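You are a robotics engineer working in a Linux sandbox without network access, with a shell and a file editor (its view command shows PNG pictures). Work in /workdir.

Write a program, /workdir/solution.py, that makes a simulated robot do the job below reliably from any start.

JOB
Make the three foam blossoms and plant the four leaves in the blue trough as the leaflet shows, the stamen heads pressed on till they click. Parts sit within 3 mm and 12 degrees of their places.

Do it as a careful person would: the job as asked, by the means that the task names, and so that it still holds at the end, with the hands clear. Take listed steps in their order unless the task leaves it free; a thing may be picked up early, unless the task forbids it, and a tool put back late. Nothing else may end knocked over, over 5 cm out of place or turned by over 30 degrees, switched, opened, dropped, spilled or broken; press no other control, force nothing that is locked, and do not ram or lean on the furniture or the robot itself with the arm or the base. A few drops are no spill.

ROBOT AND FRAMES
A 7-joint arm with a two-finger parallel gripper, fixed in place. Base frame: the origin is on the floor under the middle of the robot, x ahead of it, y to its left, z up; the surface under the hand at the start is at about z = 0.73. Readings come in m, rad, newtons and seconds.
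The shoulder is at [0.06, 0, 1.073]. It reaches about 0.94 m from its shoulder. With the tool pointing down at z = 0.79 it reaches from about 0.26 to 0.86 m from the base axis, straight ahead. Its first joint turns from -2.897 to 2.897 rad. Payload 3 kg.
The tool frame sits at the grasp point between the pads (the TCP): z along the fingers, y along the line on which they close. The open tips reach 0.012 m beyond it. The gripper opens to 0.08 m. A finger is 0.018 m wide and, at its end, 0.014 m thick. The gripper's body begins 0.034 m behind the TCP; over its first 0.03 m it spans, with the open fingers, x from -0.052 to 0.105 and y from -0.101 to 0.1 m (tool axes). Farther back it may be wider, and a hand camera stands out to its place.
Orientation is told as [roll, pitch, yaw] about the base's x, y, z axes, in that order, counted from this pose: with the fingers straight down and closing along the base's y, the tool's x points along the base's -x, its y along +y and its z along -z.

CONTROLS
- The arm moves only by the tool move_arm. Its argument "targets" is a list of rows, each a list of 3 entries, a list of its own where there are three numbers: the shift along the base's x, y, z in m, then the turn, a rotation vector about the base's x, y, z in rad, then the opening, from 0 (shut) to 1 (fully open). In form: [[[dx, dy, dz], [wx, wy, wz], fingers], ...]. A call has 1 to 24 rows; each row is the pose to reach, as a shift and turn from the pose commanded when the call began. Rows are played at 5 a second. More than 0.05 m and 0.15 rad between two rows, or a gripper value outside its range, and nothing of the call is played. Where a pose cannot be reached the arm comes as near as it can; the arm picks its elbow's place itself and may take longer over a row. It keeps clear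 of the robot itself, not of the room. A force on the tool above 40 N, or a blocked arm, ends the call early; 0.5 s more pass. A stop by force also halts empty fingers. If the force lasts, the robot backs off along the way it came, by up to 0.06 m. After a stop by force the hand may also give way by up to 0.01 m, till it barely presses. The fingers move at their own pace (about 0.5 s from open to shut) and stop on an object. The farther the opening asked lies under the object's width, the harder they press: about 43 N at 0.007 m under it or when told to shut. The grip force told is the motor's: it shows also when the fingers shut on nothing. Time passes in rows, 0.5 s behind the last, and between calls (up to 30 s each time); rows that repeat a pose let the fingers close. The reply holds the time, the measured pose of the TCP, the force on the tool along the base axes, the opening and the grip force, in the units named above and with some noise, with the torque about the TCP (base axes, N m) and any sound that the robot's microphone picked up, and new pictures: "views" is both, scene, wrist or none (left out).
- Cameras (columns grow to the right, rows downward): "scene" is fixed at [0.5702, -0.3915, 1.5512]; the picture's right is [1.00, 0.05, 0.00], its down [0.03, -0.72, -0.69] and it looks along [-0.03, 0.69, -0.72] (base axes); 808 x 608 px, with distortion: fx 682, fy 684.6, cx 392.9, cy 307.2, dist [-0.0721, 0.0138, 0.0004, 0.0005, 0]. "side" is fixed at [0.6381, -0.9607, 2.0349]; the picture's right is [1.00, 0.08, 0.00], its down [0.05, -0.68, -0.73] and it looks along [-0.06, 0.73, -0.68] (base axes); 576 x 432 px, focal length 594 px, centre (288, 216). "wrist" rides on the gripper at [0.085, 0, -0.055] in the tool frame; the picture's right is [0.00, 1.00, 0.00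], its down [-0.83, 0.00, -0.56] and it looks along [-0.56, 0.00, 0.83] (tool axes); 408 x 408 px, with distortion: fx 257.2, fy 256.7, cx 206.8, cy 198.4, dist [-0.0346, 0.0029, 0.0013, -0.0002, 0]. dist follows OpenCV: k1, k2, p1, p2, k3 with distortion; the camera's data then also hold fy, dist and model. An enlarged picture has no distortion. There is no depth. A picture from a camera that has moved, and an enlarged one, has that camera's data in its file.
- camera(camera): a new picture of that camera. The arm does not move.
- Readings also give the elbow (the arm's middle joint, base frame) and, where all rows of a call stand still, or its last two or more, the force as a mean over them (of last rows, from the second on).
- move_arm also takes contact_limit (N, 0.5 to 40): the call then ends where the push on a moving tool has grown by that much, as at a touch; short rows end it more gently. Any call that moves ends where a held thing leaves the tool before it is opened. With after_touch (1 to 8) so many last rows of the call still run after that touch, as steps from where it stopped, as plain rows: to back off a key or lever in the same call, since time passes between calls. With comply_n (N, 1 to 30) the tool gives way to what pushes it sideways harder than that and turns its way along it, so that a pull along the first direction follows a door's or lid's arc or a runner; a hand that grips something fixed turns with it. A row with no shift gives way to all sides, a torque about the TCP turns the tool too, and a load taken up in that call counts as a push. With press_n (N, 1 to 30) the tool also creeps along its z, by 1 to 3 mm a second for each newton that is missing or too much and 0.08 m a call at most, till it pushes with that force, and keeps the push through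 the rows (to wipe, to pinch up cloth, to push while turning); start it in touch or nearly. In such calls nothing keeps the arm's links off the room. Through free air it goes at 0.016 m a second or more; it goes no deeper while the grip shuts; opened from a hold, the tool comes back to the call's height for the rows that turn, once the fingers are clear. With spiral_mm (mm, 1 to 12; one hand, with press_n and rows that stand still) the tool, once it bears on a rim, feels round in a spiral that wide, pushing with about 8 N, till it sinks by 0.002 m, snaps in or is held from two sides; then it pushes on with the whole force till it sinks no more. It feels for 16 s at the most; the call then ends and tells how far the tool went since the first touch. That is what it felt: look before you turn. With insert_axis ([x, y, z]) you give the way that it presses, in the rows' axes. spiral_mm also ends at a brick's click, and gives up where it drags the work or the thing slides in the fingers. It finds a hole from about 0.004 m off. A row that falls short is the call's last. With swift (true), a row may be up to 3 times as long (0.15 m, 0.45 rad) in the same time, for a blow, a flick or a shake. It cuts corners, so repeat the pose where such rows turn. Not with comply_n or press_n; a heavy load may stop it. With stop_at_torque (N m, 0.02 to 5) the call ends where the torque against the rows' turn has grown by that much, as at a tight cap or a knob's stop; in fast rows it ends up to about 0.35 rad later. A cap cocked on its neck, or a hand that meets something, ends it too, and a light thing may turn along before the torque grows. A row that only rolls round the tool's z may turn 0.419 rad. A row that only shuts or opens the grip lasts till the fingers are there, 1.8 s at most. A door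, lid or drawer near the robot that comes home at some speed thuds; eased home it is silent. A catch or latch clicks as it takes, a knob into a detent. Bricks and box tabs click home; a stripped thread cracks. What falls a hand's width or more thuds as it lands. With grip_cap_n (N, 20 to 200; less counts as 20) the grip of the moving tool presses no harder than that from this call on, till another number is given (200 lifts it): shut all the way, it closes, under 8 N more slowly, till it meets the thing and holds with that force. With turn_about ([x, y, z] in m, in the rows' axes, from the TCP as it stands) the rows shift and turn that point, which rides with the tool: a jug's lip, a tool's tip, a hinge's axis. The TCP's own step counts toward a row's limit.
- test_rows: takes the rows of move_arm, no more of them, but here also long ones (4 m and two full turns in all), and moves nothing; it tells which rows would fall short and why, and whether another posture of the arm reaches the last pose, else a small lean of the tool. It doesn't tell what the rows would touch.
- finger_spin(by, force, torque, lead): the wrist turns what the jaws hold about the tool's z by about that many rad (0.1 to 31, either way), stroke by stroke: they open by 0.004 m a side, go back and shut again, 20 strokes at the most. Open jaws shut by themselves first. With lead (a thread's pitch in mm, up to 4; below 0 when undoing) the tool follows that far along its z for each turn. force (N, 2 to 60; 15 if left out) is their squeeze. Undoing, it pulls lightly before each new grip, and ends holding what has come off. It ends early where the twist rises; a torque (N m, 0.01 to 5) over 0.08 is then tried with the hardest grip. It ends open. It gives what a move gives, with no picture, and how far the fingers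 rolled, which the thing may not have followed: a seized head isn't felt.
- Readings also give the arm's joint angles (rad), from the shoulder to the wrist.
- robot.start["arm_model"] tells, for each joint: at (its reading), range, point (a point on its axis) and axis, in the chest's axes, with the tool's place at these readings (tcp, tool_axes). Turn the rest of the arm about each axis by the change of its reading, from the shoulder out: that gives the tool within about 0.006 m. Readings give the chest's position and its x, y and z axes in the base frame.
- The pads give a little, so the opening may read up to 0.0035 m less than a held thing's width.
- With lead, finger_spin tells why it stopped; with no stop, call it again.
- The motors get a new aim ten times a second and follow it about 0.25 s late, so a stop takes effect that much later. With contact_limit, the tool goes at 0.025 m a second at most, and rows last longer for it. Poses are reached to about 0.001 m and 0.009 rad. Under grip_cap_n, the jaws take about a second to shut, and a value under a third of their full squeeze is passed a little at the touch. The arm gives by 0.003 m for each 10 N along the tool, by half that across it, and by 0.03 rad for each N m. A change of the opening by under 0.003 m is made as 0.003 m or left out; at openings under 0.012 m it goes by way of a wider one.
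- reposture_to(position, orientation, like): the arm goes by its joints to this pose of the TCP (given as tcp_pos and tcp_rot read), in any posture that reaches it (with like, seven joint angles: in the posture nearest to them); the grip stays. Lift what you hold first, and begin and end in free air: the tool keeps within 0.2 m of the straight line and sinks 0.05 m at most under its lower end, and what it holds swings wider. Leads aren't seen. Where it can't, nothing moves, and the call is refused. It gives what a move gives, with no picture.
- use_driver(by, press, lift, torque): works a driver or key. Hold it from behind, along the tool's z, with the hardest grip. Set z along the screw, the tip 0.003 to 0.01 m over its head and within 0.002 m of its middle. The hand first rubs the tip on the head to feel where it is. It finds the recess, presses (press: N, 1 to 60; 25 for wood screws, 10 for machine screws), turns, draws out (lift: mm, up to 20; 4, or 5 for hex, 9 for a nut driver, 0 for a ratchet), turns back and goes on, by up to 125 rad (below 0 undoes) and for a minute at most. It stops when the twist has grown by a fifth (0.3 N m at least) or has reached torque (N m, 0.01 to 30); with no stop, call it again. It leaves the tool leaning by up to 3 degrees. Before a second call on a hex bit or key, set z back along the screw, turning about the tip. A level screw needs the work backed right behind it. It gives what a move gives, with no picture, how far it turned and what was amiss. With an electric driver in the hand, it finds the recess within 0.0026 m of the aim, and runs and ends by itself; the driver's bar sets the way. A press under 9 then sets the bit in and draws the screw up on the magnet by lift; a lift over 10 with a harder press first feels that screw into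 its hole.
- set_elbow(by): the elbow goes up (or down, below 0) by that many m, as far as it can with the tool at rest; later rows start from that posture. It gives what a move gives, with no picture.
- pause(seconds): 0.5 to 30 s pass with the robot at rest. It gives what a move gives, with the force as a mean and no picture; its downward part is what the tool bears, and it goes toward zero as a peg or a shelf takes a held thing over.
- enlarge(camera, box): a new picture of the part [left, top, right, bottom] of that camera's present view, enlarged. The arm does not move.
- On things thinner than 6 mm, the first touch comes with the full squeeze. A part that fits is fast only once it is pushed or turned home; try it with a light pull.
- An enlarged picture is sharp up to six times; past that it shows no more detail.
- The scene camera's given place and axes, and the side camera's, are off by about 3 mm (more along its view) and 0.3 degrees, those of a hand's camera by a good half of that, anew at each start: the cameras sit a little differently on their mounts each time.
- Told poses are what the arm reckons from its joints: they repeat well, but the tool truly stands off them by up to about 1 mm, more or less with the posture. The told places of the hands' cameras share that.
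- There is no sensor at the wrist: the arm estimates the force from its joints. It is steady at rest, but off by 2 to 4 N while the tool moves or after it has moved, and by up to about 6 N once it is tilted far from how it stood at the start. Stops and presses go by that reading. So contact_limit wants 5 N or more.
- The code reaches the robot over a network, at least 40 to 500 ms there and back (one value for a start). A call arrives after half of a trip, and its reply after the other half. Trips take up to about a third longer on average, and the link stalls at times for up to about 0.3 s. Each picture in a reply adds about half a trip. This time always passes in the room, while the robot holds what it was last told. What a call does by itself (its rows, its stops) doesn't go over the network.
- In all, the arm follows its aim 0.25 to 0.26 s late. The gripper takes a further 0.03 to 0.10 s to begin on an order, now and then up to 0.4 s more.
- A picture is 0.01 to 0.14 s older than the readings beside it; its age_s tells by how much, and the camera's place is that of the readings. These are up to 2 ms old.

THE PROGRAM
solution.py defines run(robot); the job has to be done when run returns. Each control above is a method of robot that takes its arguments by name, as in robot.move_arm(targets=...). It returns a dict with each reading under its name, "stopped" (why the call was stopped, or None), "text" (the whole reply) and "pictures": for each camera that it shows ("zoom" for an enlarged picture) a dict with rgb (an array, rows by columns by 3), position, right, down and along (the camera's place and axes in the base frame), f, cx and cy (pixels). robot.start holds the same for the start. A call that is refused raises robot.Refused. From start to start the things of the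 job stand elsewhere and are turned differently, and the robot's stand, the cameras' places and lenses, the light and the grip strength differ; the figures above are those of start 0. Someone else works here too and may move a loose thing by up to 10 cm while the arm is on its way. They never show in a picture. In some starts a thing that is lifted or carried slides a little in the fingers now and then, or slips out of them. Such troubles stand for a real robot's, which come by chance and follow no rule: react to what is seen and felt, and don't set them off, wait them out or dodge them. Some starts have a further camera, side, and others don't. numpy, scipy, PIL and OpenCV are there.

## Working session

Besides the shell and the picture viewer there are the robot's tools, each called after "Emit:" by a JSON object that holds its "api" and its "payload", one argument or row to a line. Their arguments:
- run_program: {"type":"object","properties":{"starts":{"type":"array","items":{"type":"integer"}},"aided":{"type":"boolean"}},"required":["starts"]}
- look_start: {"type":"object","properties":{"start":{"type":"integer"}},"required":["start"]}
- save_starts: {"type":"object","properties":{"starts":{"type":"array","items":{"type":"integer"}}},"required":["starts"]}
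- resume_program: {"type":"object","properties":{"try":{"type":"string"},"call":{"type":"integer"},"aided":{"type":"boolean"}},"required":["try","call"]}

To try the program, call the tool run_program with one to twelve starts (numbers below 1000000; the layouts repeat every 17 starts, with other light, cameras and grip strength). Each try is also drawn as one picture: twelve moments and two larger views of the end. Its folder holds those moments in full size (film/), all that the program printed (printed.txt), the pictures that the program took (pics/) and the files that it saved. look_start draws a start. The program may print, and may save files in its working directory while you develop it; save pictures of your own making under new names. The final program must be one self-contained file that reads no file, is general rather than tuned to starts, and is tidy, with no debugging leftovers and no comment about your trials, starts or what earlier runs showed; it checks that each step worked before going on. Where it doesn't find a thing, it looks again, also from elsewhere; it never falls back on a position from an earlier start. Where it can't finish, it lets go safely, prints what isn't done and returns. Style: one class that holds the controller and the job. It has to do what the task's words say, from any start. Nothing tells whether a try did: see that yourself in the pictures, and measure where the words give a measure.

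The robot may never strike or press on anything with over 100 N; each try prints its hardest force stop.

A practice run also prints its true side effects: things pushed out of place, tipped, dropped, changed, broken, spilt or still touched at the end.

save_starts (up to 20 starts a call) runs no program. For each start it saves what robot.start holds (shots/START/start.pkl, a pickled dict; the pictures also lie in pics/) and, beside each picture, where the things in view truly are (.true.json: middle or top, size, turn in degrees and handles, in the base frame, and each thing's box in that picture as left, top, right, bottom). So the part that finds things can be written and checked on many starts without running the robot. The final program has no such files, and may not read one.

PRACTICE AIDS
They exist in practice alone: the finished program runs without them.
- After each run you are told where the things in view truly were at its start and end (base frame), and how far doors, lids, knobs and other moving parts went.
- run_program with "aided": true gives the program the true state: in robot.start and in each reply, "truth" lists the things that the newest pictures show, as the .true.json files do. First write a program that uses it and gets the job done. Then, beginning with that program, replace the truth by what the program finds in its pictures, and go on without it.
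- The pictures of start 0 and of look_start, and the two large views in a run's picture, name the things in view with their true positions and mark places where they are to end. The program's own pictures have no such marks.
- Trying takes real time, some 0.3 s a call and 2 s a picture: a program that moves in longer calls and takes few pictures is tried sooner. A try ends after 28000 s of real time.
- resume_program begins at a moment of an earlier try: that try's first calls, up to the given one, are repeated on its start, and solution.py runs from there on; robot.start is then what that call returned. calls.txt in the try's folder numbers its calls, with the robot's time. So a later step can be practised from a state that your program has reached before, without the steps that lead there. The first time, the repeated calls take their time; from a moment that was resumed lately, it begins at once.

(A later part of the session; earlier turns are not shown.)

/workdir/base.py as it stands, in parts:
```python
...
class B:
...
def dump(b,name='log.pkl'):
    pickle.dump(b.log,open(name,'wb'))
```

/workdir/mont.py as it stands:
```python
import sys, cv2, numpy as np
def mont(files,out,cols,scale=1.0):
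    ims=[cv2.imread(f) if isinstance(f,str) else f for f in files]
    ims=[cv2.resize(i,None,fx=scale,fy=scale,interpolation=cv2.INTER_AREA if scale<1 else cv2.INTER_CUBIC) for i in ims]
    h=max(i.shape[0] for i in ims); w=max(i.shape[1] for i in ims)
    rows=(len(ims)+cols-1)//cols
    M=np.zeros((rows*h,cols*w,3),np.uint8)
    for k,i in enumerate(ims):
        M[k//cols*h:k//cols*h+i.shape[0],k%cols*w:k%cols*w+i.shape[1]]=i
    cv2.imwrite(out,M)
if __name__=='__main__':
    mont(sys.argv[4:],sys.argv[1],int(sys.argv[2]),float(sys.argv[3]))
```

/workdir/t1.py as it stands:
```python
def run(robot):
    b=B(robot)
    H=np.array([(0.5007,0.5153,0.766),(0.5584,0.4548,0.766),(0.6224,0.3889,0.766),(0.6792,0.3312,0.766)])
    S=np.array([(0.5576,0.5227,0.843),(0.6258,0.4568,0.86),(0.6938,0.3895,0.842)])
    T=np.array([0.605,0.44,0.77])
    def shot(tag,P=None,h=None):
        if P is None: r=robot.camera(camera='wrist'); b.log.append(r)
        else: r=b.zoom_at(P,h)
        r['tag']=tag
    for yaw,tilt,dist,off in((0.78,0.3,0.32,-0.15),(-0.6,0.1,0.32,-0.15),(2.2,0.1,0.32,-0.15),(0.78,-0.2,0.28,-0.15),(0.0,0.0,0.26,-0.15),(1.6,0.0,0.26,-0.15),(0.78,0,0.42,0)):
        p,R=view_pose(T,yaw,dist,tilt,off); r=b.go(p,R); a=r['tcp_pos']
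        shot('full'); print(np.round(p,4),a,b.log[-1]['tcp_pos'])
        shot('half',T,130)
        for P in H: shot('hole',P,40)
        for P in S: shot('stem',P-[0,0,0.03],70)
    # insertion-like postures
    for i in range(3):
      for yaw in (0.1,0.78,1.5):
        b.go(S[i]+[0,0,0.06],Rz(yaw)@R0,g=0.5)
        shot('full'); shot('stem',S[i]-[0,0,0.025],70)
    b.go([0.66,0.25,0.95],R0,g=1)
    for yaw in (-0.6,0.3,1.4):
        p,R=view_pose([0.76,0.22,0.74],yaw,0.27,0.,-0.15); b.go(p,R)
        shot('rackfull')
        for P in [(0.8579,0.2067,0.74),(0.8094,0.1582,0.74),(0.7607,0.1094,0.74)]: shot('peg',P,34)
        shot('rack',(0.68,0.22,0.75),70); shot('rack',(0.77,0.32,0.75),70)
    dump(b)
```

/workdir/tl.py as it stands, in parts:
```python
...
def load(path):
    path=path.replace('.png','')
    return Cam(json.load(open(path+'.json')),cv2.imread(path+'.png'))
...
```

Emit:
{"api": "run_program", "payload": {
  "starts": [0]
}}

```text
start 0: the program crashed; ended at 3 s after 2 calls; force stops 0; side effects: none; picture: runs/007_start0/film.png
truly, at the start (base frame, m): calyx middle [0.358, 0.471, 0.742], turned -120.0 degrees; large petal layer middle [0.419, 0.75, 0.742], turned -120.0 degrees; medium petal layer middle [0.287, 0.539, 0.743], turned 120.0 degrees; small petal layer middle [0.478, 0.445, 0.744], turned -141.0 degrees; calyx middle [0.43, 0.472, 0.742], turned 124.0 degrees; large petal layer middle [0.295, 0.694, 0.742], turned 26.0 degrees; medium petal layer middle [0.392, 0.619, 0.743], turned -11.0 degrees; small petal layer middle [0.52, 0.397, 0.744], turned 140.0 degrees; calyx middle [0.583, 0.597, 0.742], turned 15.0 degrees; large petal layer middle [0.332, 0.806, 0.736], turned -136.0 degrees; medium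 petal layer middle [0.459, 0.667, 0.743], turned -138.0 degrees; small petal layer middle [0.585, 0.33, 0.744], turned 55.0 degrees; leaf pick middle [0.596, 0.127, 0.744], turned -65.0 degrees; leaf pick middle [0.783, 0.033, 0.745], turned 45.0 degrees; leaf pick middle [0.636, 0.105, 0.749], turned -119.0 degrees; leaf pick middle [0.838, 0.341, 0.751], turned 64.0 degrees
truly, at the end (base frame, m): calyx middle [0.358, 0.471, 0.742], turned -120.0 degrees; large petal layer middle [0.419, 0.75, 0.742], turned -120.0 degrees; medium petal layer middle [0.287, 0.539, 0.743], turned 120.0 degrees; small petal layer middle [0.478, 0.445, 0.744], turned -141.0 degrees; calyx middle [0.43, 0.472, 0.742], turned 124.0 degrees; large petal layer middle [0.295, 0.694, 0.742], turned 26.0 degrees; medium petal layer middle [0.392, 0.619, 0.743], turned -11.0 degrees; small petal layer middle [0.52, 0.397, 0.744], turned 140.0 degrees; calyx middle [0.583, 0.597, 0.742], turned 15.0 degrees; large petal layer middle [0.332, 0.806, 0.736], turned -136.0 degrees; medium petal layer middle [0.459, 0.667, 0.743], turned -138.0 degrees; small petal layer middle [0.585, 0.33, 0.744], turned 55.0 degrees; leaf pick middle [0.596, 0.127, 0.744], turned -65.0 degrees; leaf pick middle [0.783, 0.033, 0.745], turned 45.0 degrees; leaf pick middle [0.636, 0.105, 0.749], turned -119.0 degrees; leaf pick middle [0.838, 0.341, 0.751], turned 64.0 degrees
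Traceback (most recent call last):
  File "solution.py", line 78, in run
    shot('full'); print(np.round(p,4),a,b.log[-1]['tcp_pos'])
                                        ~~~~~~~~~^^^^^^^^^^^
KeyError: 'tcp_pos'
```

```bash
cd /workdir; sed -i "s/print(np.round(p,4),a,b.log\[-1\]\['tcp_pos'\])/print(np.round(p,4),a,r['pictures']['wrist']['position'],b.log[-1]['pictures']['wrist']['position'])/; s/r=b.go(p,R); a=r/r=b.go(p,R,views='wrist'); a=r/; s/r\['tag'\]=tag/r['tag']=tag; r['read']={k:v for k,v in b.last.items() if k!='pictures'}/" t1.py; cat base.py t1.py > solution.py
```

```text
(no output)
```

Emit:
{"api": "run_program", "payload": {
  "starts": [0]
}}

```text
start 0: the program ran to its end; ended at 103 s after 119 calls; force stops 0; side effects: none; picture: runs/008_start0/film.png
truly, at the start (base frame, m): calyx middle [0.358, 0.471, 0.742], turned -120.0 degrees; large petal layer middle [0.419, 0.75, 0.742], turned -120.0 degrees; medium petal layer middle [0.287, 0.539, 0.743], turned 120.0 degrees; small petal layer middle [0.478, 0.445, 0.744], turned -141.0 degrees; calyx middle [0.43, 0.472, 0.742], turned 124.0 degrees; large petal layer middle [0.295, 0.694, 0.742], turned 26.0 degrees; medium petal layer middle [0.392, 0.619, 0.743], turned -11.0 degrees; small petal layer middle [0.52, 0.397, 0.744], turned 140.0 degrees; calyx middle [0.583, 0.597, 0.742], turned 15.0 degrees; large petal layer middle [0.332, 0.806, 0.736], turned -136.0 degrees; medium petal layer middle [0.459, 0.667, 0.743], turned -138.0 degrees; small petal layer middle [0.585, 0.33, 0.744], turned 55.0 degrees; leaf pick middle [0.596, 0.127, 0.744], turned -65.0 degrees; leaf pick middle [0.783, 0.033, 0.745], turned 45.0 degrees; leaf pick middle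 [0.636, 0.105, 0.749], turned -119.0 degrees; leaf pick middle [0.838, 0.341, 0.751], turned 64.0 degrees
truly, at the end (base frame, m): calyx middle [0.358, 0.471, 0.742], turned -120.0 degrees; large petal layer middle [0.419, 0.75, 0.742], turned -120.0 degrees; medium petal layer middle [0.287, 0.539, 0.743], turned 120.0 degrees; small petal layer middle [0.478, 0.445, 0.744], turned -141.0 degrees; calyx middle [0.43, 0.472, 0.742], turned 124.0 degrees; large petal layer middle [0.295, 0.694, 0.742], turned 26.0 degrees; medium petal layer middle [0.392, 0.619, 0.743], turned -11.0 degrees; small petal layer middle [0.52, 0.397, 0.744], turned 140.0 degrees; calyx middle [0.583, 0.597, 0.742], turned 15.0 degrees; large petal layer middle [0.332, 0.806, 0.736], turned -136.0 degrees; medium petal layer middle [0.459, 0.667, 0.743], turned -138.0 degrees; small petal layer middle [0.585, 0.33, 0.744], turned 55.0 degrees; leaf pick middle [0.596, 0.127, 0.744], turned -65.0 degrees; leaf pick middle [0.783, 0.033, 0.745], turned 45.0 degrees; leaf pick middle [0.636, 0.105, 0.749], turned -119.0 degrees; leaf pick middle [0.838, 0.341, 0.751], turned 64.0 degrees
[0.6176 0.4524 1.0088] [0.6175, 0.4521, 1.0087] [0.5709 0.4061 1.0868] [0.5706 0.4064 1.0867]
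[0.5801 0.457  1.0076] [0.5797, 0.4566, 1.0076] [0.5146 0.5019 1.0716] [0.5145 0.5016 1.0719]
[0.6227 0.4156 1.0076] [0.6232, 0.4156, 1.0078] [0.6692 0.3516 1.0715] [0.6689 0.3514 1.0713]
[0.5518 0.3874 0.9562] [0.5517, 0.3871, 0.956] [0.4835 0.3212 0.9932] [0.4839 0.321  0.9934]
[0.5773 0.44   0.9493] [0.5775, 0.4398, 0.9491] [0.4918 0.4404 1.0047] [0.4917 0.44   1.0051]
[0.6058 0.4123 0.9493] [0.6057, 0.4123, 0.9487] [0.6083 0.3275 1.0047] [0.6078 0.3272 1.0043]
[0.4973 0.3334 1.062 ] [0.497, 0.3329, 1.0615] [0.4353 0.2733 1.1166] [0.4358 0.2731 1.1175]
```

```bash
cd /workdir; ls runs/008_start0/; python3 - <<'EOF'
import pickle
L=pickle.load(open('runs/008_start0/log.pkl','rb'))
print(len(L), L[0].keys(), L[0]['pictures']['wrist'].keys(), L[1]['pictures'].keys())
from mont import mont
ims=[list(r['pictures'].values())[0]['rgb'][...,::-1].copy() for r in L]
idx=[i for i,r in enumerate(L) if r['tag'] in('stem',)]
print(idx,[i for i,r in enumerate(L) if r['tag'] in('peg','rack')])
mont([ims[i] for i in (6,7,8,33,34,35,64,65,82,83,85,86)],'v/a.png',4)
EOF
```

```text
calls.txt
film
film.png
log.pkl
pics
printed.txt
solution.py
99 dict_keys(['stopped', 'text', 'taken', 'pictures', 'tag', 'read']) dict_keys(['position', 'right', 'down', 'along', 'f', 'cx', 'cy', 'fy', 'dist', 'model', 'age_s', 'rgb']) dict_keys(['zoom'])
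[6, 7, 8, 15, 16, 17, 24, 25, 26, 33, 34, 35, 42, 43, 44, 51, 52, 53, 60, 61, 62, 64, 66, 68, 70, 72, 74, 76, 78, 80] [82, 83, 84, 85, 86, 88, 89, 90, 91, 92, 94, 95, 96, 97, 98]
```

View /workdir/v/a.png

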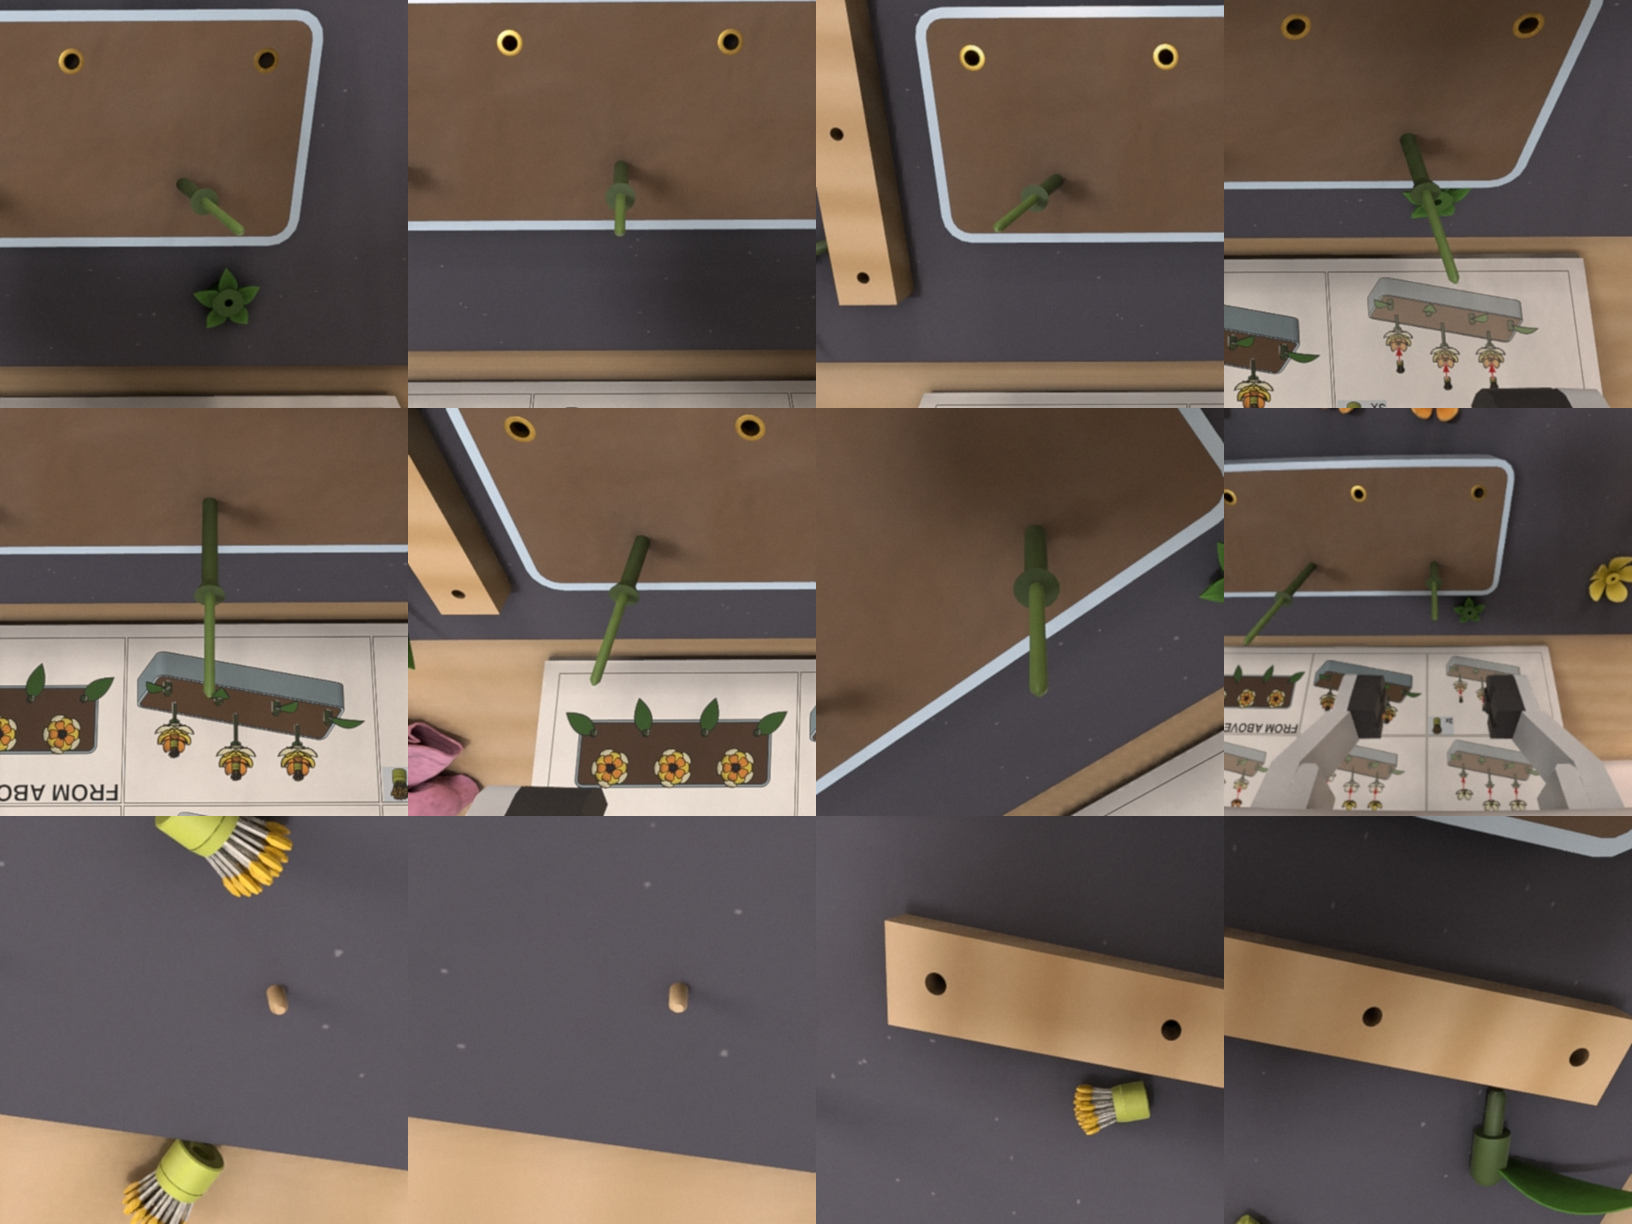

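```bash
cd /workdir; mkdir -p src; cat > src/a_geom.py <<'EOF'
"""Builds the foam blossom kit: leaves, calyxes, petal layers and stamen heads, in the leaflet's order."""
from types import SimpleNamespace as Record

import cv2
import numpy as np
from scipy.optimize import least_squares
from scipy.spatial.transform import Rotation

MM = 0.001
UP = np.array([0.0, 0.0, 1.0])


# ---------------------------------------------------------------- poses (4 x 4 matrices)

def unit(v):
    v = np.asarray(v, float)
    return v / np.maximum(np.linalg.norm(v, axis=-1, keepdims=True), 1e-12)


def pose(position=(0, 0, 0), axes=np.eye(3)):
    T = np.eye(4)
    T[:3, :3], T[:3, 3] = axes, position
    return T


def turn(vector):
    return pose(axes=cv2.Rodrigues(np.asarray(vector, float))[0])


def spin(degrees):
    return turn(UP * np.radians(degrees))


def shifted(T, shift):
    return pose(shift) @ T


def nudged(T, step):
    """T shifted by step[:3] and turned about its own origin by step[3:6], in the outer frame."""
    return pose(T[:3, 3] + step[:3], turn(step[3:6])[:3, :3] @ T[:3, :3])


def inverse(T):
    return np.linalg.inv(T)


def apply(T, points):
    return np.asarray(points, float) @ T[:3, :3].T + T[:3, 3]


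def rotation_between(A, B):
    return Rotation.from_matrix(B[:3, :3] @ A[:3, :3].T).as_rotvec()


def distance(A, B):
    return float(np.linalg.norm(A[:3, 3] - B[:3, 3]))


def angle(a, b):
    return float(np.degrees(np.arccos(np.clip(unit(a) @ unit(b), -1, 1))))


def heading(v):
    return float(np.degrees(np.arctan2(v[1], v[0])))


def bearing(degrees):
    return np.array([np.cos(np.radians(degrees)), np.sin(np.radians(degrees)), 0.0])


def wrapped(degrees, period=360.0):
    return (degrees + period / 2) % period - period / 2


def frame(z, x):
    """Axes with the given z, and x as near to the given one as can be."""
    z = unit(z)
    y = unit(np.cross(z, x))
    return np.column_stack([np.cross(y, z), y, z])


# ---------------------------------------------------------------- meshes (built in mm)

def grid_faces(rows, columns, closed):
    i, j = np.meshgrid(np.arange(rows - 1), np.arange(columns - (not closed)), indexing="ij")
    a, b = (i * columns + j).ravel(), (i * columns + (j + 1) % columns).ravel()
    return np.concatenate([np.column_stack([a, b, b + columns]), np.column_stack([a, b + columns, a + columns])])


def surface(points, closed=False):
    points = np.asarray(points, float)
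    return points.reshape(-1, 3), grid_faces(*points.shape[:2], closed)


def lathe(profile, at=(0, 0), sides=20):
    """The solid of revolution of (radius, height) pairs."""
    a = np.linspace(0, 2 * np.pi, sides, endpoint=False)
    rings = [np.column_stack([at[0] + max(r, 0.01) * np.cos(a), at[1] + max(r, 0.01) * np.sin(a), z + 0 * a])
             for r, z in profile]
    return surface(rings, closed=True)


def mesh(pieces, spacing, crease=35):
    """Joins pieces, and lays sample points along all edges that could show as a contour."""
    starts = np.cumsum([0] + [len(v) for v, _ in pieces])
    vertices = np.concatenate([v for v, _ in pieces]) * MM
    faces = np.concatenate([f + s for (_, f), s in zip(pieces, starts)])
    corners = vertices[faces]
    normals = unit(np.cross(corners[:, 1] - corners[:, 0], corners[:, 2] - corners[:, 0]) * 1e9)
    sides = {}
    for index, face in enumerate(faces):
        for k in range(3):
            sides.setdefault(tuple(sorted((face[k], face[k - 1]))), []).append(index)
    ends, beside = np.array(list(sides)), np.array([(f[0], f[-1]) for f in sides.values()])
    bend = np.sum(normals[beside[:, 0]] * normals[beside[:, 1]], 1)
    sharp = (beside[:, 0] == beside[:, 1]) | (bend < np.cos(np.radians(crease)))
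    length = np.linalg.norm(vertices[ends[:, 1]] - vertices[ends[:, 0]], axis=1) / MM
    count = np.ceil(length / spacing).astype(int) * (length > 0.1) * (sharp | (bend < 0.99999))
    edge = np.repeat(np.arange(len(ends)), count)
    share = np.concatenate([(np.arange(n) + 0.5) / n for n in count if n])[:, None]
    first, second = vertices[ends[edge, 0]], vertices[ends[edge, 1]]
    return Record(vertices=vertices, faces=faces, normals=normals, points=first + (second - first) * share,
                  tangents=unit(second - first), beside=beside[edge], sharp=sharp[edge],
                  ends=ends[edge], share=share)
EOF
cat > src/c_view.py <<'EOF'


# ---------------------------------------------------------------- pictures

def make_view(picture):
    """A picture as a pinhole view, with its colours in Lab."""
    rgb = np.ascontiguousarray(picture["rgb"])
    focal = np.array([picture["f"], picture.get("fy", picture["f"])], float)
    centre = np.array([picture["cx"], picture["cy"]], float) - 0.5
    if "dist" in picture:
        matrix = np.array([[focal[0], 0, centre[0]], [0, focal[1], centre[1]], [0, 0, 1]])
        maps = cv2.initUndistortRectifyMap(matrix, np.array(picture["dist"], float), None, matrix,
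                                           rgb.shape[1::-1], cv2.CV_32FC1)
        rgb = cv2.remap(rgb, *maps, cv2.INTER_CUBIC, borderMode=cv2.BORDER_REPLICATE)
    axes = Rotation.from_matrix(np.column_stack([picture[k] for k in ("right", "down", "along")])).as_matrix()
    told = pose(picture["position"], axes)
    lab = cv2.cvtColor(cv2.GaussianBlur(rgb.astype(np.float32) / 255, (0, 0), 0.7), cv2.COLOR_RGB2Lab)
    return Record(rgb=rgb, lab=lab, focal=focal, centre=centre, told=told, eye=told, size=np.array(rgb.shape[1::-1]),
                  blind=np.zeros(rgb.shape[:2], np.uint8))


def pixels(view, points, eye=None):
    eye = view.eye if eye is None else eye
    local = (np.asarray(points, float) - eye[:3, 3]) @ eye[:3, :3]
    return local[..., :2] / np.maximum(local[..., 2:], 1e-3) * view.focal + view.centre


def rays(view, uv):
    flat = (np.asarray(uv, float) - view.centre) / view.focal
    return unit(np.concatenate([flat, np.ones_like(flat[..., :1])], -1) @ view.eye[:3, :3].T)


def at_height(view, uv, z):
    ray = rays(view, uv)
    return view.eye[:3, 3] + ray * (z - view.eye[2, 3]) / np.minimum(ray[..., 2:], -1e-3)


def sample(image, uv):
    flat = np.asarray(uv, np.float32).reshape(-1, 2)
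    padded = np.resize(flat, (len(flat) // 512 + 1, 512, 2))
    values = cv2.remap(image, padded, None, cv2.INTER_LINEAR, borderMode=cv2.BORDER_REPLICATE)
    return values.reshape(-1, *image.shape[2:])[:len(flat)].reshape(*np.shape(uv)[:-1], *image.shape[2:])


def in_picture(view, uv, margin=2):
    return np.all((uv >= margin) & (uv <= view.size - 1 - margin), -1)


def silhouette(view, model, T):
    mask = np.zeros(view.blind.shape, np.uint8)
    uv = np.clip(pixels(view, apply(T, model.vertices)), -2000, 3000)
    for triangle in np.round(uv[model.faces] * 8).astype(np.int32):
        cv2.fillConvexPoly(mask, triangle, 1, shift=3)
    return mask


def contour(view, model, T):
    """The model's sample points that show as edges: their numbers, pixels and normals in the picture."""
    eye = apply(inverse(T), view.eye[:3, 3])
    corners = model.vertices[model.faces] - eye
    facing = np.sum(model.normals * corners[:, 0], 1) < 0
    index = np.flatnonzero(model.sharp | (facing[model.beside[:, 0]] != facing[model.beside[:, 1]]))
    uv = pixels(view, apply(T, model.points[index]))
    keep = in_picture(view, uv)
    keep &= sample(view.blind, uv) == 0
    index, uv = index[keep], uv[keep]
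    sight = model.points[index] - eye
    walls = np.cross(corners, np.roll(corners, 1, 1))
    volume = np.sum(walls[:, 0] * corners[:, 1], 1)
    weights = np.einsum("pk,fck->cpf", sight, walls / np.where(np.abs(volume) < 1e-18, 1e-18, volume)[:, None, None],
                        optimize=True)
    nearer = 1 + 0.5 * MM / np.linalg.norm(sight, axis=1, keepdims=True)
    hidden = np.any((weights.min(0) > 1e-4) & (weights.sum(0) > nearer), 1)
    index, uv = index[~hidden], uv[~hidden]
    along = unit(pixels(view, apply(T, model.points[index] + model.tangents[index] * 1e-4)) - uv)
    return index, uv, np.column_stack([along[:, 1], -along[:, 0]])


def nearest_edges(view, uv, normals, reach):
    """How far along each normal the best colour edge lies (pixels), and how strong it is."""
    reach = int(np.ceil(reach))
    steps = np.arange(-reach - 2, reach + 3)
    line = uv[:, None] + steps[None, :, None] * normals[:, None]
    side = normals[:, None, ::-1] * [1.2, -1.2]
    colours = (sample(view.lab, line - side) + sample(view.lab, line) + sample(view.lab, line + side)) / 3
    slope = np.linalg.norm((colours[:, 2:] - colours[:, :-2]) * [0.7, 1, 1], axis=2)
    middle = slope[:, 1:-1]
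    peaks = (middle >= slope[:, :-2]) & (middle >= slope[:, 2:])
    merit = peaks * np.sqrt(middle) * np.exp(-0.5 * (steps[2:-2] / (0.6 * reach)) ** 2)
    best, rows = merit.argmax(1), np.arange(len(uv))
    before, peak, after = slope[rows, best], slope[rows, best + 1], slope[rows, best + 2]
    fraction = 0.5 * (before - after) / np.minimum(before - 2 * peak + after, -1e-6)
    return best - reach + np.clip(fraction, -0.5, 0.5), peak * peaks[rows, best]
EOF
cat > dev.py <<'EOF'
import glob,pickle,sys,time,json
import os
for _f in sorted(glob.glob('/workdir/src/[a-y]_*.py')): exec(compile(open(_f).read(),_f,'exec'))
np.set_printoptions(precision=4,suppress=True,linewidth=170)
from mont import mont
def vfile(path):
    path=path.replace('.png',''); d=json.load(open(path+'.json')); d['rgb']=cv2.imread(path+'.png')[...,::-1]; return make_view(d)
def draw(view,items,scale=1,col=None):
    im=cv2.resize(view.rgb[...,::-1].copy(),None,fx=scale,fy=scale,interpolation=cv2.INTER_CUBIC)
    for k,(m,T) in enumerate(items):
        i,uv,n=contour(view,m,T)
        for u in uv:
            cv2.circle(im,tuple(np.round(((u+.5)*scale-.5)*8).astype(int).tolist()),5,col or [(0,0,255),(255,0,255),(255,128,0)][k%3],-1,cv2.LINE_AA,3)
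    return im
def shapefit(build,p0,groups,mount=None,fitmount=False,reaches=(12,8,5,4,3,3),fixed=(),posedof=None,viewshift=0,verbose=True,minstr=2.0,prior=1.0):
    """groups: list of dict(T,views[,run]); build(p)->(pieces,spacing). mount: dict run->6vec"""
    names=[k for k in p0 if k not in fixed]; p=dict(p0); mount={k:np.array(v,float) for k,v in (mount or {0:np.zeros(6)}).items()}; mk=list(mount)
    posedof=posedof or [0,1,2,3,4,5]; nd=len(posedof)
    keys=sorted({getattr(v,'key',0) for g in groups for v in g['views']}); vs={k:np.zeros(3) for k in keys}
    def eye(v,m,s): return shifted(v.told@nudged(np.eye(4),m[getattr(v,'run',mk[0])]*1e-3),s[getattr(v,'key',0)]*1e-3)
    for reach in reaches:
        pcs,sp=build(p); M=mesh(pcs,sp); obs=[]
        for gi,g in enumerate(groups):
            for v in g['views']:
                v.eye=eye(v,mount,vs); i,uv,n=contour(v,M,g['T'])
                if len(i)<3: continue
                d,s=nearest_edges(v,uv,n,max(2,reach*min(1,v.focal[0]/900))); ok=s>minstr
                obs.append((gi,v,i[ok],n[ok],np.sum(n*uv,1)[ok]+d[ok],np.minimum(1,np.sqrt(s[ok]/10))))
        V0=M.vertices; J=[]
        for k in names:
            q=dict(p); q[k]+=0.01; J.append((np.concatenate([v for v,_ in build(q)[0]])*MM-V0)/0.01)
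        J=np.array(J).reshape(len(names),*V0.shape)
        def unpack(x):
            a=len(names); dp=x[:a]; Ts=[]
            for g in groups:
                s=np.zeros(6); s[posedof]=x[a:a+nd]; a+=nd; Ts.append(nudged(g['T'],s*[1e-3,1e-3,1e-3,1e-2,1e-2,1e-2]))
            m=dict(mount); s=dict(vs)
            if fitmount:
                for k in mk: m[k]=mount[k]+x[a:a+6]; a+=6
            if viewshift:
                for k in keys: s[k]=vs[k]+x[a:a+3]; a+=3
            return dp,Ts,m,s
        def res(x,sep=False):
            dp,Ts,m,s=unpack(x); V=V0+np.tensordot(dp,J,1) if names else V0; P=V[M.ends[:,0]]*(1-M.share)+V[M.ends[:,1]]*M.share
            r=[(np.sum(n*pixels(v,apply(Ts[gi],P[i]),eye(v,m,s)),1)-t)*w for gi,v,i,n,t,w in obs]
            if sep: return r
            r.append(x*0.3*prior)
            if viewshift: r.append(np.concatenate([s[k] for k in keys])/viewshift*1.0)
            return np.concatenate(r)
        nx=len(names)+nd*len(groups)+6*len(mk)*fitmount+3*len(keys)*bool(viewshift)
        x=np.zeros(nx); r=res(x); Jx=np.array([(res(x+1e-3*e)-r)/1e-3 for e in np.eye(nx)]).T; n0=sum(len(o[2]) for o in obs)
        for it in range(15):
            rr=r+Jx@x; w=1/(1+(rr/max(0.5,reach/6))**2); w[n0:]=1
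            x=-np.linalg.solve((Jx.T*w)@Jx,(Jx.T*w)@r)
        dp,Ts,m2,s2=unpack(x); rs=res(x,True); mount,vs=m2,s2
        for k,d in zip(names,dp): p[k]+=d
        for g,T in zip(groups,Ts): g['T']=T
        if verbose: print('reach',reach,'med',round(float(np.median(np.abs(np.concatenate(rs)))),3),len(np.concatenate(rs)))
    for g in groups:
        for v in g['views']: v.eye=eye(v,mount,vs)
    return p,mount,vs,mesh(*build(p))
def pr(p): print({k:round(float(v),2) for k,v in p.items()})
EOF
cat > fit_trough.py <<'EOF'
from dev import *
L=pickle.load(open('runs/008_start0/log.pkl','rb'))
views=[];key=-1
for r in L:
    v=make_view(list(r['pictures'].values())[0]); v.tag=r['tag']
    if r['tag'].endswith('full'): key+=1
    v.key=key; views.append(v)
def rr(l,w,r,z):
    a=np.radians(np.linspace(0,90,5)); o=[]
    for k,(sx,sy) in enumerate([(1,1),(-1,1),(-1,-1),(1,-1)]):
        o+=[(sx*(l-r)+r*np.cos(b+k*np.pi/2),sy*(w-r)+r*np.sin(b+k*np.pi/2),z) for b in a]
    return o
def build(p):
    P=[surface([rr(p['lb'],p['wb'],p['r'],-p['h']),rr(p['l'],p['w'],p['r'],p['rim']),rr(p['l']-p['t'],p['w']-p['t'],p['r']-p['t'],p['rim'])],True)]
    for x in(-p['x2'],-p['x1'],p['x1'],p['x2']): P.append(lathe([(p['ro'],0),(p['ri'],p['rz'])],(x,p['hy']),16))
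    for i in range(3):
        c=p['c%d'%i];t=c+p['pin']
        P.append(lathe([(p['sr'],0),(p['sr'],c-p['cone']),(p['cr'],c),(p['pr'],c),(p['pr'],t-p['ch']),(p['tr'],t),(0,t)],(p['sx%d'%i],p['sy%d'%i]),12))
    return P,4
p=dict(l=144,w=51,lb=140,wb=47,r=10,h=31,rim=0.5,t=3.5,x1=45,x2=127,hy=-30,ro=5.2,ri=3.4,rz=0,c0=34,c1=50,c2=32,pin=42,sr=3,cone=5,cr=5.5,pr=2,ch=2,tr=1,sx0=-96,sx1=0,sx2=96,sy0=20,sy1=20,sy2=20)
T=pose([0.6115,0.443,0.767])@spin(-45.6)
if __name__=='__main__':
    mont([draw(views[i],[(mesh(*build(p)),T)]) for i in(1,10,19,28,6,33,34,64)],'v/a.png',4)
EOF
python3 fit_trough.py
```

```text
(no output)
```

View /workdir/v/a.png

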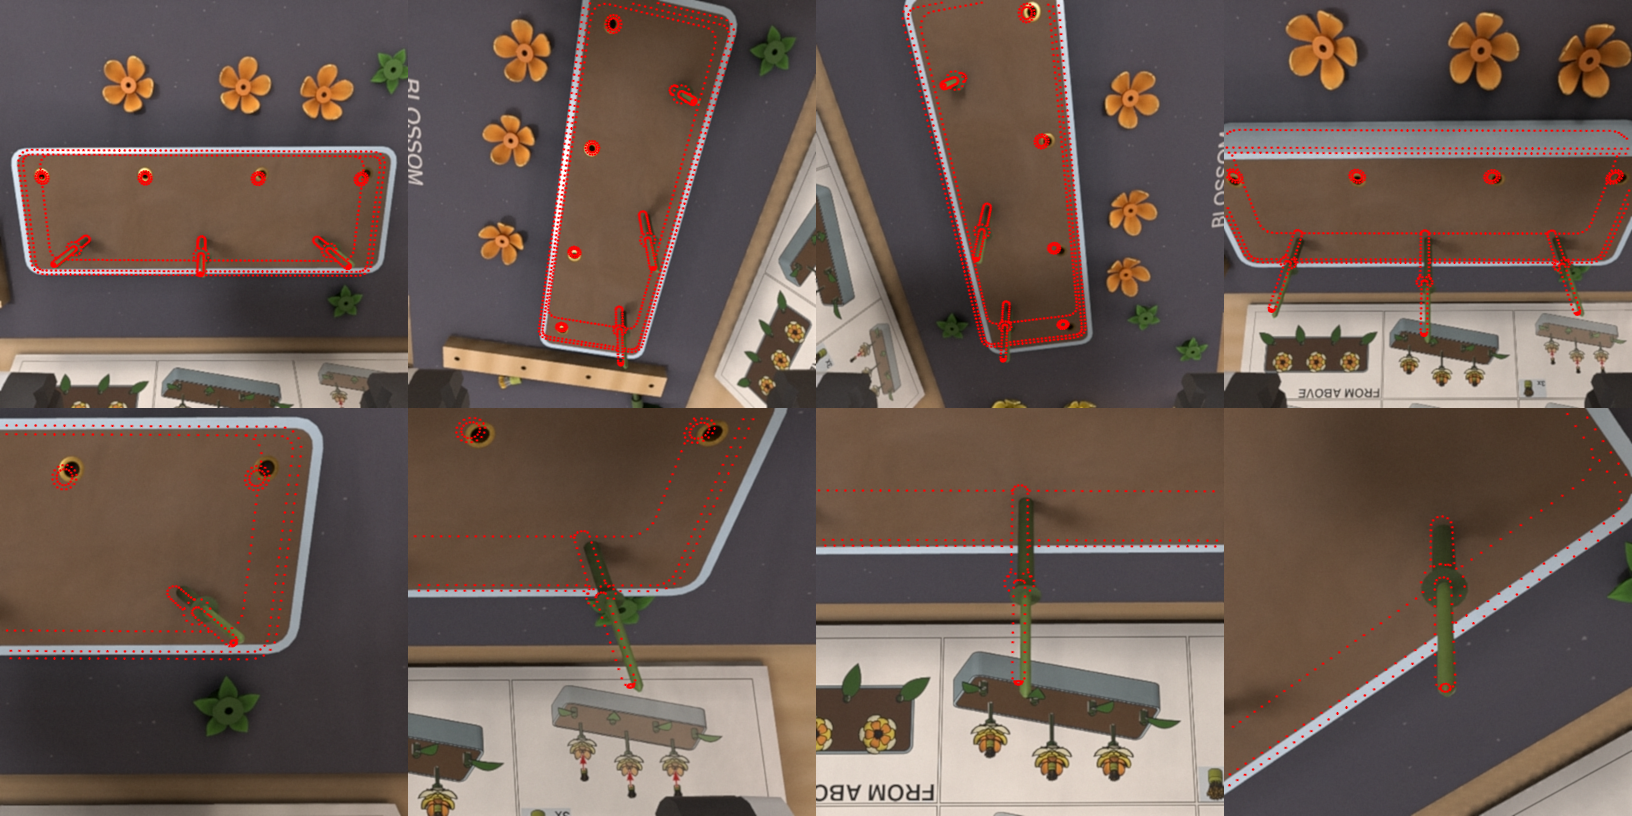

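```bash
cd /workdir; python3 - <<'EOF'
s=open('fit_trough.py').read()
s=s.replace("p['rim'])],True)]","p['rim'])],True),surface([rr(p['l']-p['t'],p['w']-p['t'],p['r']-p['t'],-0.01),rr(0.1,0.1,0.05,-0.01)],True)]")
s=s.replace("l=144,w=51,lb=140,wb=47,r=10,h=31,rim=0.5,t=3.5,x1=45,x2=127,hy=-30","l=148,w=51,lb=146,wb=49,r=10,h=31,rim=0.5,t=3.5,x1=46,x2=129,hy=-31").replace("T=pose([0.6115,0.443,0.767])","T=pose([0.6105,0.444,0.767])")
s+='''
    g=dict(T=T,views=[v for v in views if v.tag in('half','hole','stem') and v.key<16])
    p,m,vs,M=shapefit(build,p,[g],fitmount=True,reaches=(16,12,8,6),posedof=[0,1,2,5],prior=3,fixed=('rz',))
    pr(p);print(m,g['T'])
    p,m,vs,M=shapefit(build,p,[g],mount=m,fitmount=True,reaches=(5,4,3,3),viewshift=0.3,fixed=('rz',))
    pr(p);print(m,g['T']);print(np.array(list(vs.values())).round(2))
    pickle.dump((p,m,g['T']),open('trough0.pkl','wb'))
    mont([draw(views[i],[(M,g['T'])]) for i in(1,11,21,28,6,33,34,64)],'v/a.png',4)
'''
open('fit_trough.py','w').write(s)
EOF
time python3 fit_trough.py
```

```text
reach 16 med 1.57 18898
reach 12 med 0.687 19869
reach 8 med 0.296 19984
reach 6 med 0.266 20242
{'l': 142.78, 'w': 45.84, 'lb': 149.82, 'wb': 42.66, 'r': 7.83, 'h': 55.14, 'rim': -0.06, 't': 0.0, 'x1': 44.99, 'x2': 125.0, 'hy': -29.96, 'ro': 3.17, 'ri': 3.17, 'rz': 0.0, 'c0': 30.24, 'c1': 48.47, 'c2': 30.43, 'pin': 38.55, 'sr': 2.89, 'cone': 6.09, 'cr': 5.61, 'pr': 1.75, 'ch': 1.9, 'tr': 1.96, 'sx0': -94.93, 'sx1': -0.02, 'sx2': 94.88, 'sy0': 21.91, 'sy1': 21.81, 'sy2': 21.81}
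{0: array([-1.5065,  0.897 ,  0.7196, -0.8291, -2.6356, -1.0985])} [[ 0.7075  0.7067  0.      0.6102]
 [-0.7067  0.7075  0.      0.4414]
 [ 0.      0.      1.      0.7762]
 [ 0.      0.      0.      1.    ]]
reach 5 med 0.158 20186
reach 4 med 0.145 19956
reach 3 med 0.143 19881
reach 3 med 0.142 19882
{'l': 142.67, 'w': 45.77, 'lb': 149.01, 'wb': 42.51, 'r': 7.86, 'h': 55.22, 'rim': -0.02, 't': 0.0, 'x1': 44.97, 'x2': 124.91, 'hy': -29.93, 'ro': 3.19, 'ri': 3.19, 'rz': 0.0, 'c0': 30.05, 'c1': 48.03, 'c2': 30.03, 'pin': 38.59, 'sr': 2.91, 'cone': 5.13, 'cr': 5.61, 'pr': 1.75, 'ch': 1.36, 'tr': 1.9, 'sx0': -94.9, 'sx1': -0.02, 'sx2': 94.89, 'sy0': 21.92, 'sy1': 21.92, 'sy2': 21.92}
{0: array([-1.1921,  0.395 ,  1.0322, -1.8806, -3.7134, -0.3358])} [[ 0.7066  0.7077 -0.0008  0.6101]
 [-0.7077  0.7066  0.0004  0.4413]
 [ 0.0009  0.0003  1.      0.7762]
 [ 0.      0.      0.      1.    ]]
[[-0.17  0.25  0.1 ]
 [-0.06 -0.22  0.13]
 [-0.01 -0.09 -0.14]
 [ 0.1  -0.    0.09]
 [ 0.03  0.18 -0.21]
 [ 0.06  0.08  0.32]
 [-0.21  0.11  0.  ]
 [ 0.22  0.    0.12]
 [ 0.11  0.   -0.18]
 [ 0.06  0.13 -0.02]
 [-0.09  0.01 -0.05]
 [ 0.09 -0.08 -0.03]
 [ 0.08 -0.12 -0.15]
 [-0.23 -0.03  0.03]
 [ 0.04 -0.1  -0.02]
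 [-0.03 -0.13  0.02]]
real	0m6.052s
user	0m9.534s
sys	0m0.397s
```

View /workdir/v/a.png

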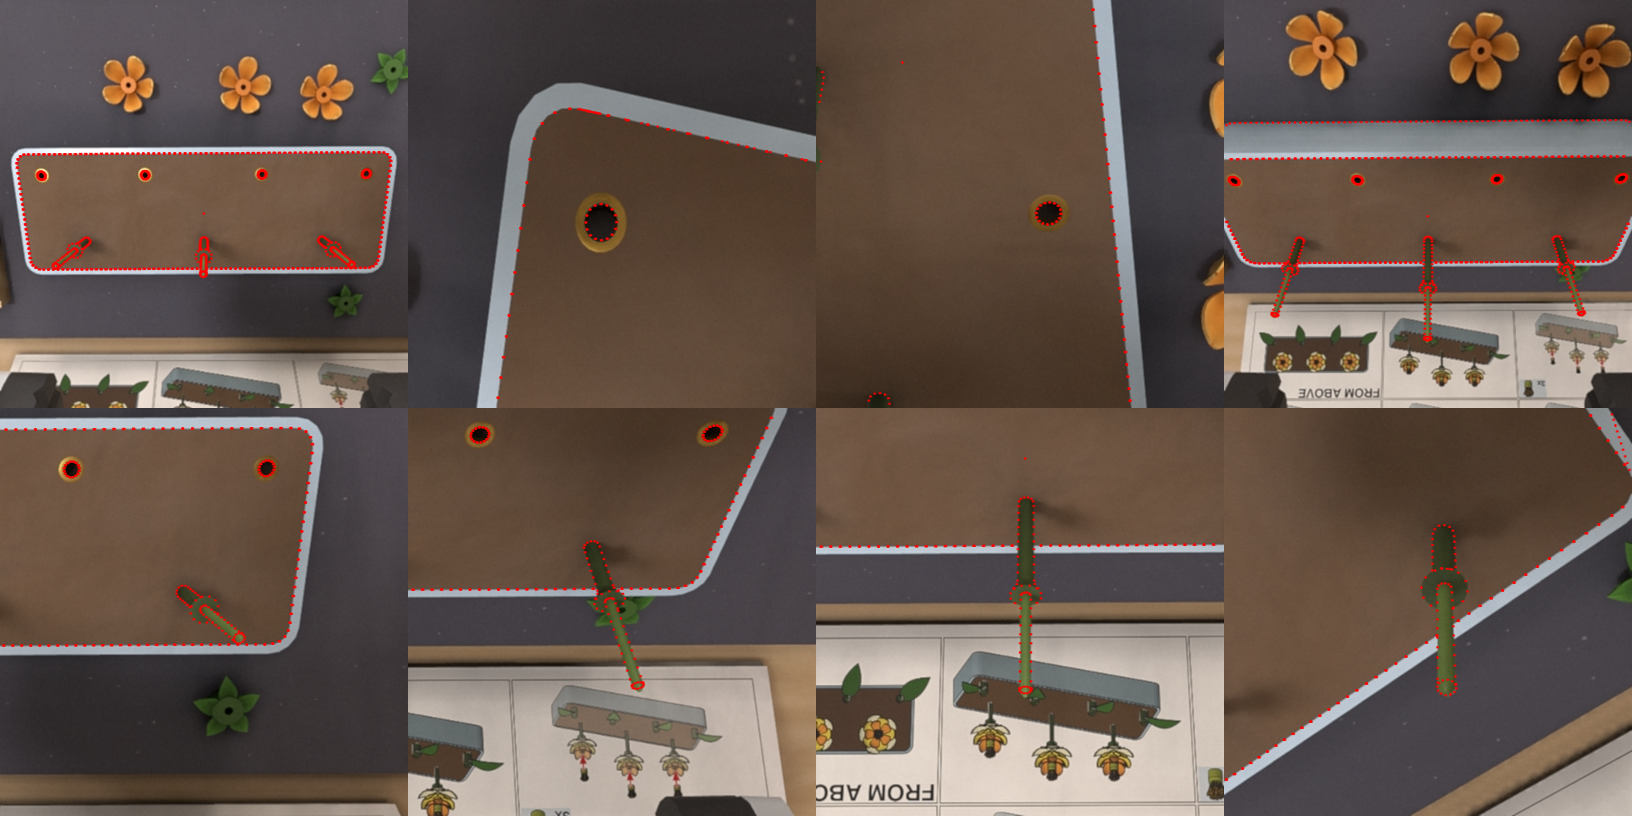

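```bash
cd /workdir; cat > fit2.py <<'EOF'
from fit_trough import *
import fit_trough
p,m,T=pickle.load(open('trough0.pkl','rb'))
p.update(l=147,w=50,r=12,t=4,lb=144,wb=47,h=40,ro=5.2,pin=39.5,ch=2,tr=0.9)
g=dict(T=T,views=[v for v in views if v.tag in('hole','stem') and v.key<16])
p,m,vs,M=shapefit(build,p,[g],mount=m,fitmount=True,reaches=(5,4,3,3,2),viewshift=0.3,fixed=('rz','h'),verbose=False)
pr(p);print(m,g['T']); T=g['T']
pickle.dump((p,m,T),open('trough1.pkl','wb'))
for tag in('half','full'):
    g2=dict(T=T,views=[v for v in views if v.tag==tag and v.key<16])
    _,m2,_,_=shapefit(build,p,[g2],mount=m,fitmount=True,reaches=(4,3,3),fixed=list(p),verbose=False); print(tag,m2,g2['T'][:3,3])
for v in views: v.eye=v.told@nudged(np.eye(4),m[0]*1e-3)
def ortho(v,T,z,x0,x1,y0,y1,res):
    xs,ys=np.meshgrid(np.arange(x0,x1,res),np.arange(y1,y0,-res)); P=apply(T,np.dstack([xs,ys,z+0*xs])*MM)
    u=pixels(v,P).astype(np.float32); return cv2.remap(v.rgb[...,::-1].copy(),u,None,cv2.INTER_CUBIC)
ims=[draw(views[i],[(M,T)],1) for i in (64,34)]
cv2.imwrite('v/b.png',cv2.resize(ims[0][200:330,160:290],None,fx=4,fy=4))
def trian(obs):
    A=np.zeros((3,3));b=np.zeros(3)
    for v,u in obs:
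        d=rays(v,u);M=np.eye(3)-np.outer(d,d);A+=M;b+=M@v.eye[:3,3]
    return np.linalg.solve(A,b)
Ti=inverse(T)
print('peg',apply(Ti,at_height(views[82],[277,183],0.739))/MM,apply(Ti,at_height(views[83],[271,181],0.739))/MM)
for z in(0.752,0.756): print('rack',apply(Ti,at_height(views[85],[[119,168],[355,214],[69,104],[72,208]],z))/MM,apply(Ti,at_height(views[86],[[148,200],[355,241],[373,289]],z))/MM)
# wide ortho of the scene in trough frame
sv=vfile('shots/0/pics/000_scene')
cv2.imwrite('v/a.png',ortho(sv,T,-40,-600,700,-300,500,1.0))
EOF
python3 fit2.py
```

```text
{'l': 147.01, 'w': 50.09, 'lb': 149.21, 'wb': 47.03, 'r': 12.15, 'h': 40.0, 'rim': 0.04, 't': 4.28, 'x1': 44.96, 'x2': 124.9, 'hy': -29.98, 'ro': 5.26, 'ri': 3.23, 'rz': 0.0, 'c0': 30.1, 'c1': 48.06, 'c2': 30.07, 'pin': 38.74, 'sr': 2.93, 'cone': 4.84, 'cr': 5.63, 'pr': 1.76, 'ch': -0.24, 'tr': 1.86, 'sx0': -94.94, 'sx1': -0.03, 'sx2': 94.92, 'sy0': 21.92, 'sy1': 21.93, 'sy2': 21.93}
{0: array([-1.178 ,  0.6191,  0.786 , -1.3867, -3.7933, -0.1188])} [[ 0.7064  0.7078 -0.0006  0.6101]
 [-0.7078  0.7064  0.0005  0.4413]
 [ 0.0008  0.0001  1.      0.7763]
 [ 0.      0.      0.      1.    ]]
half {0: array([-1.5217,  0.9289,  0.6414, -0.6946, -2.8652, -0.8754])} [0.6103 0.4413 0.7763]
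full {0: array([-1.4215,  0.6885,  0.4605, -1.5238, -2.9975, -1.3039])} [0.6102 0.4413 0.7763]
peg [334.4776  20.1168 -37.5321] [334.3518 -49.6465 -37.5233]
rack [[ 200.5099 -135.2627  -24.4097]
 [ 200.436   -64.5315  -24.4185]
 [ 186.1711 -149.1429  -24.3969]
 [ 214.5356 -149.2711  -24.4187]] [[200.245    5.9516 -24.4271]
 [200.3665  76.6346 -24.4361]
 [214.4639  91.0408 -24.4487]]
rack [[ 199.6023 -134.1967  -20.4091]
 [ 199.5297  -64.6897  -20.4177]
 [ 185.5117 -147.8367  -20.3966]
 [ 213.3852 -147.9626  -20.418 ]] [[199.342    4.5734 -20.4263]
 [199.4614  74.0329 -20.435 ]
 [213.3148  88.1898 -20.4475]]
```

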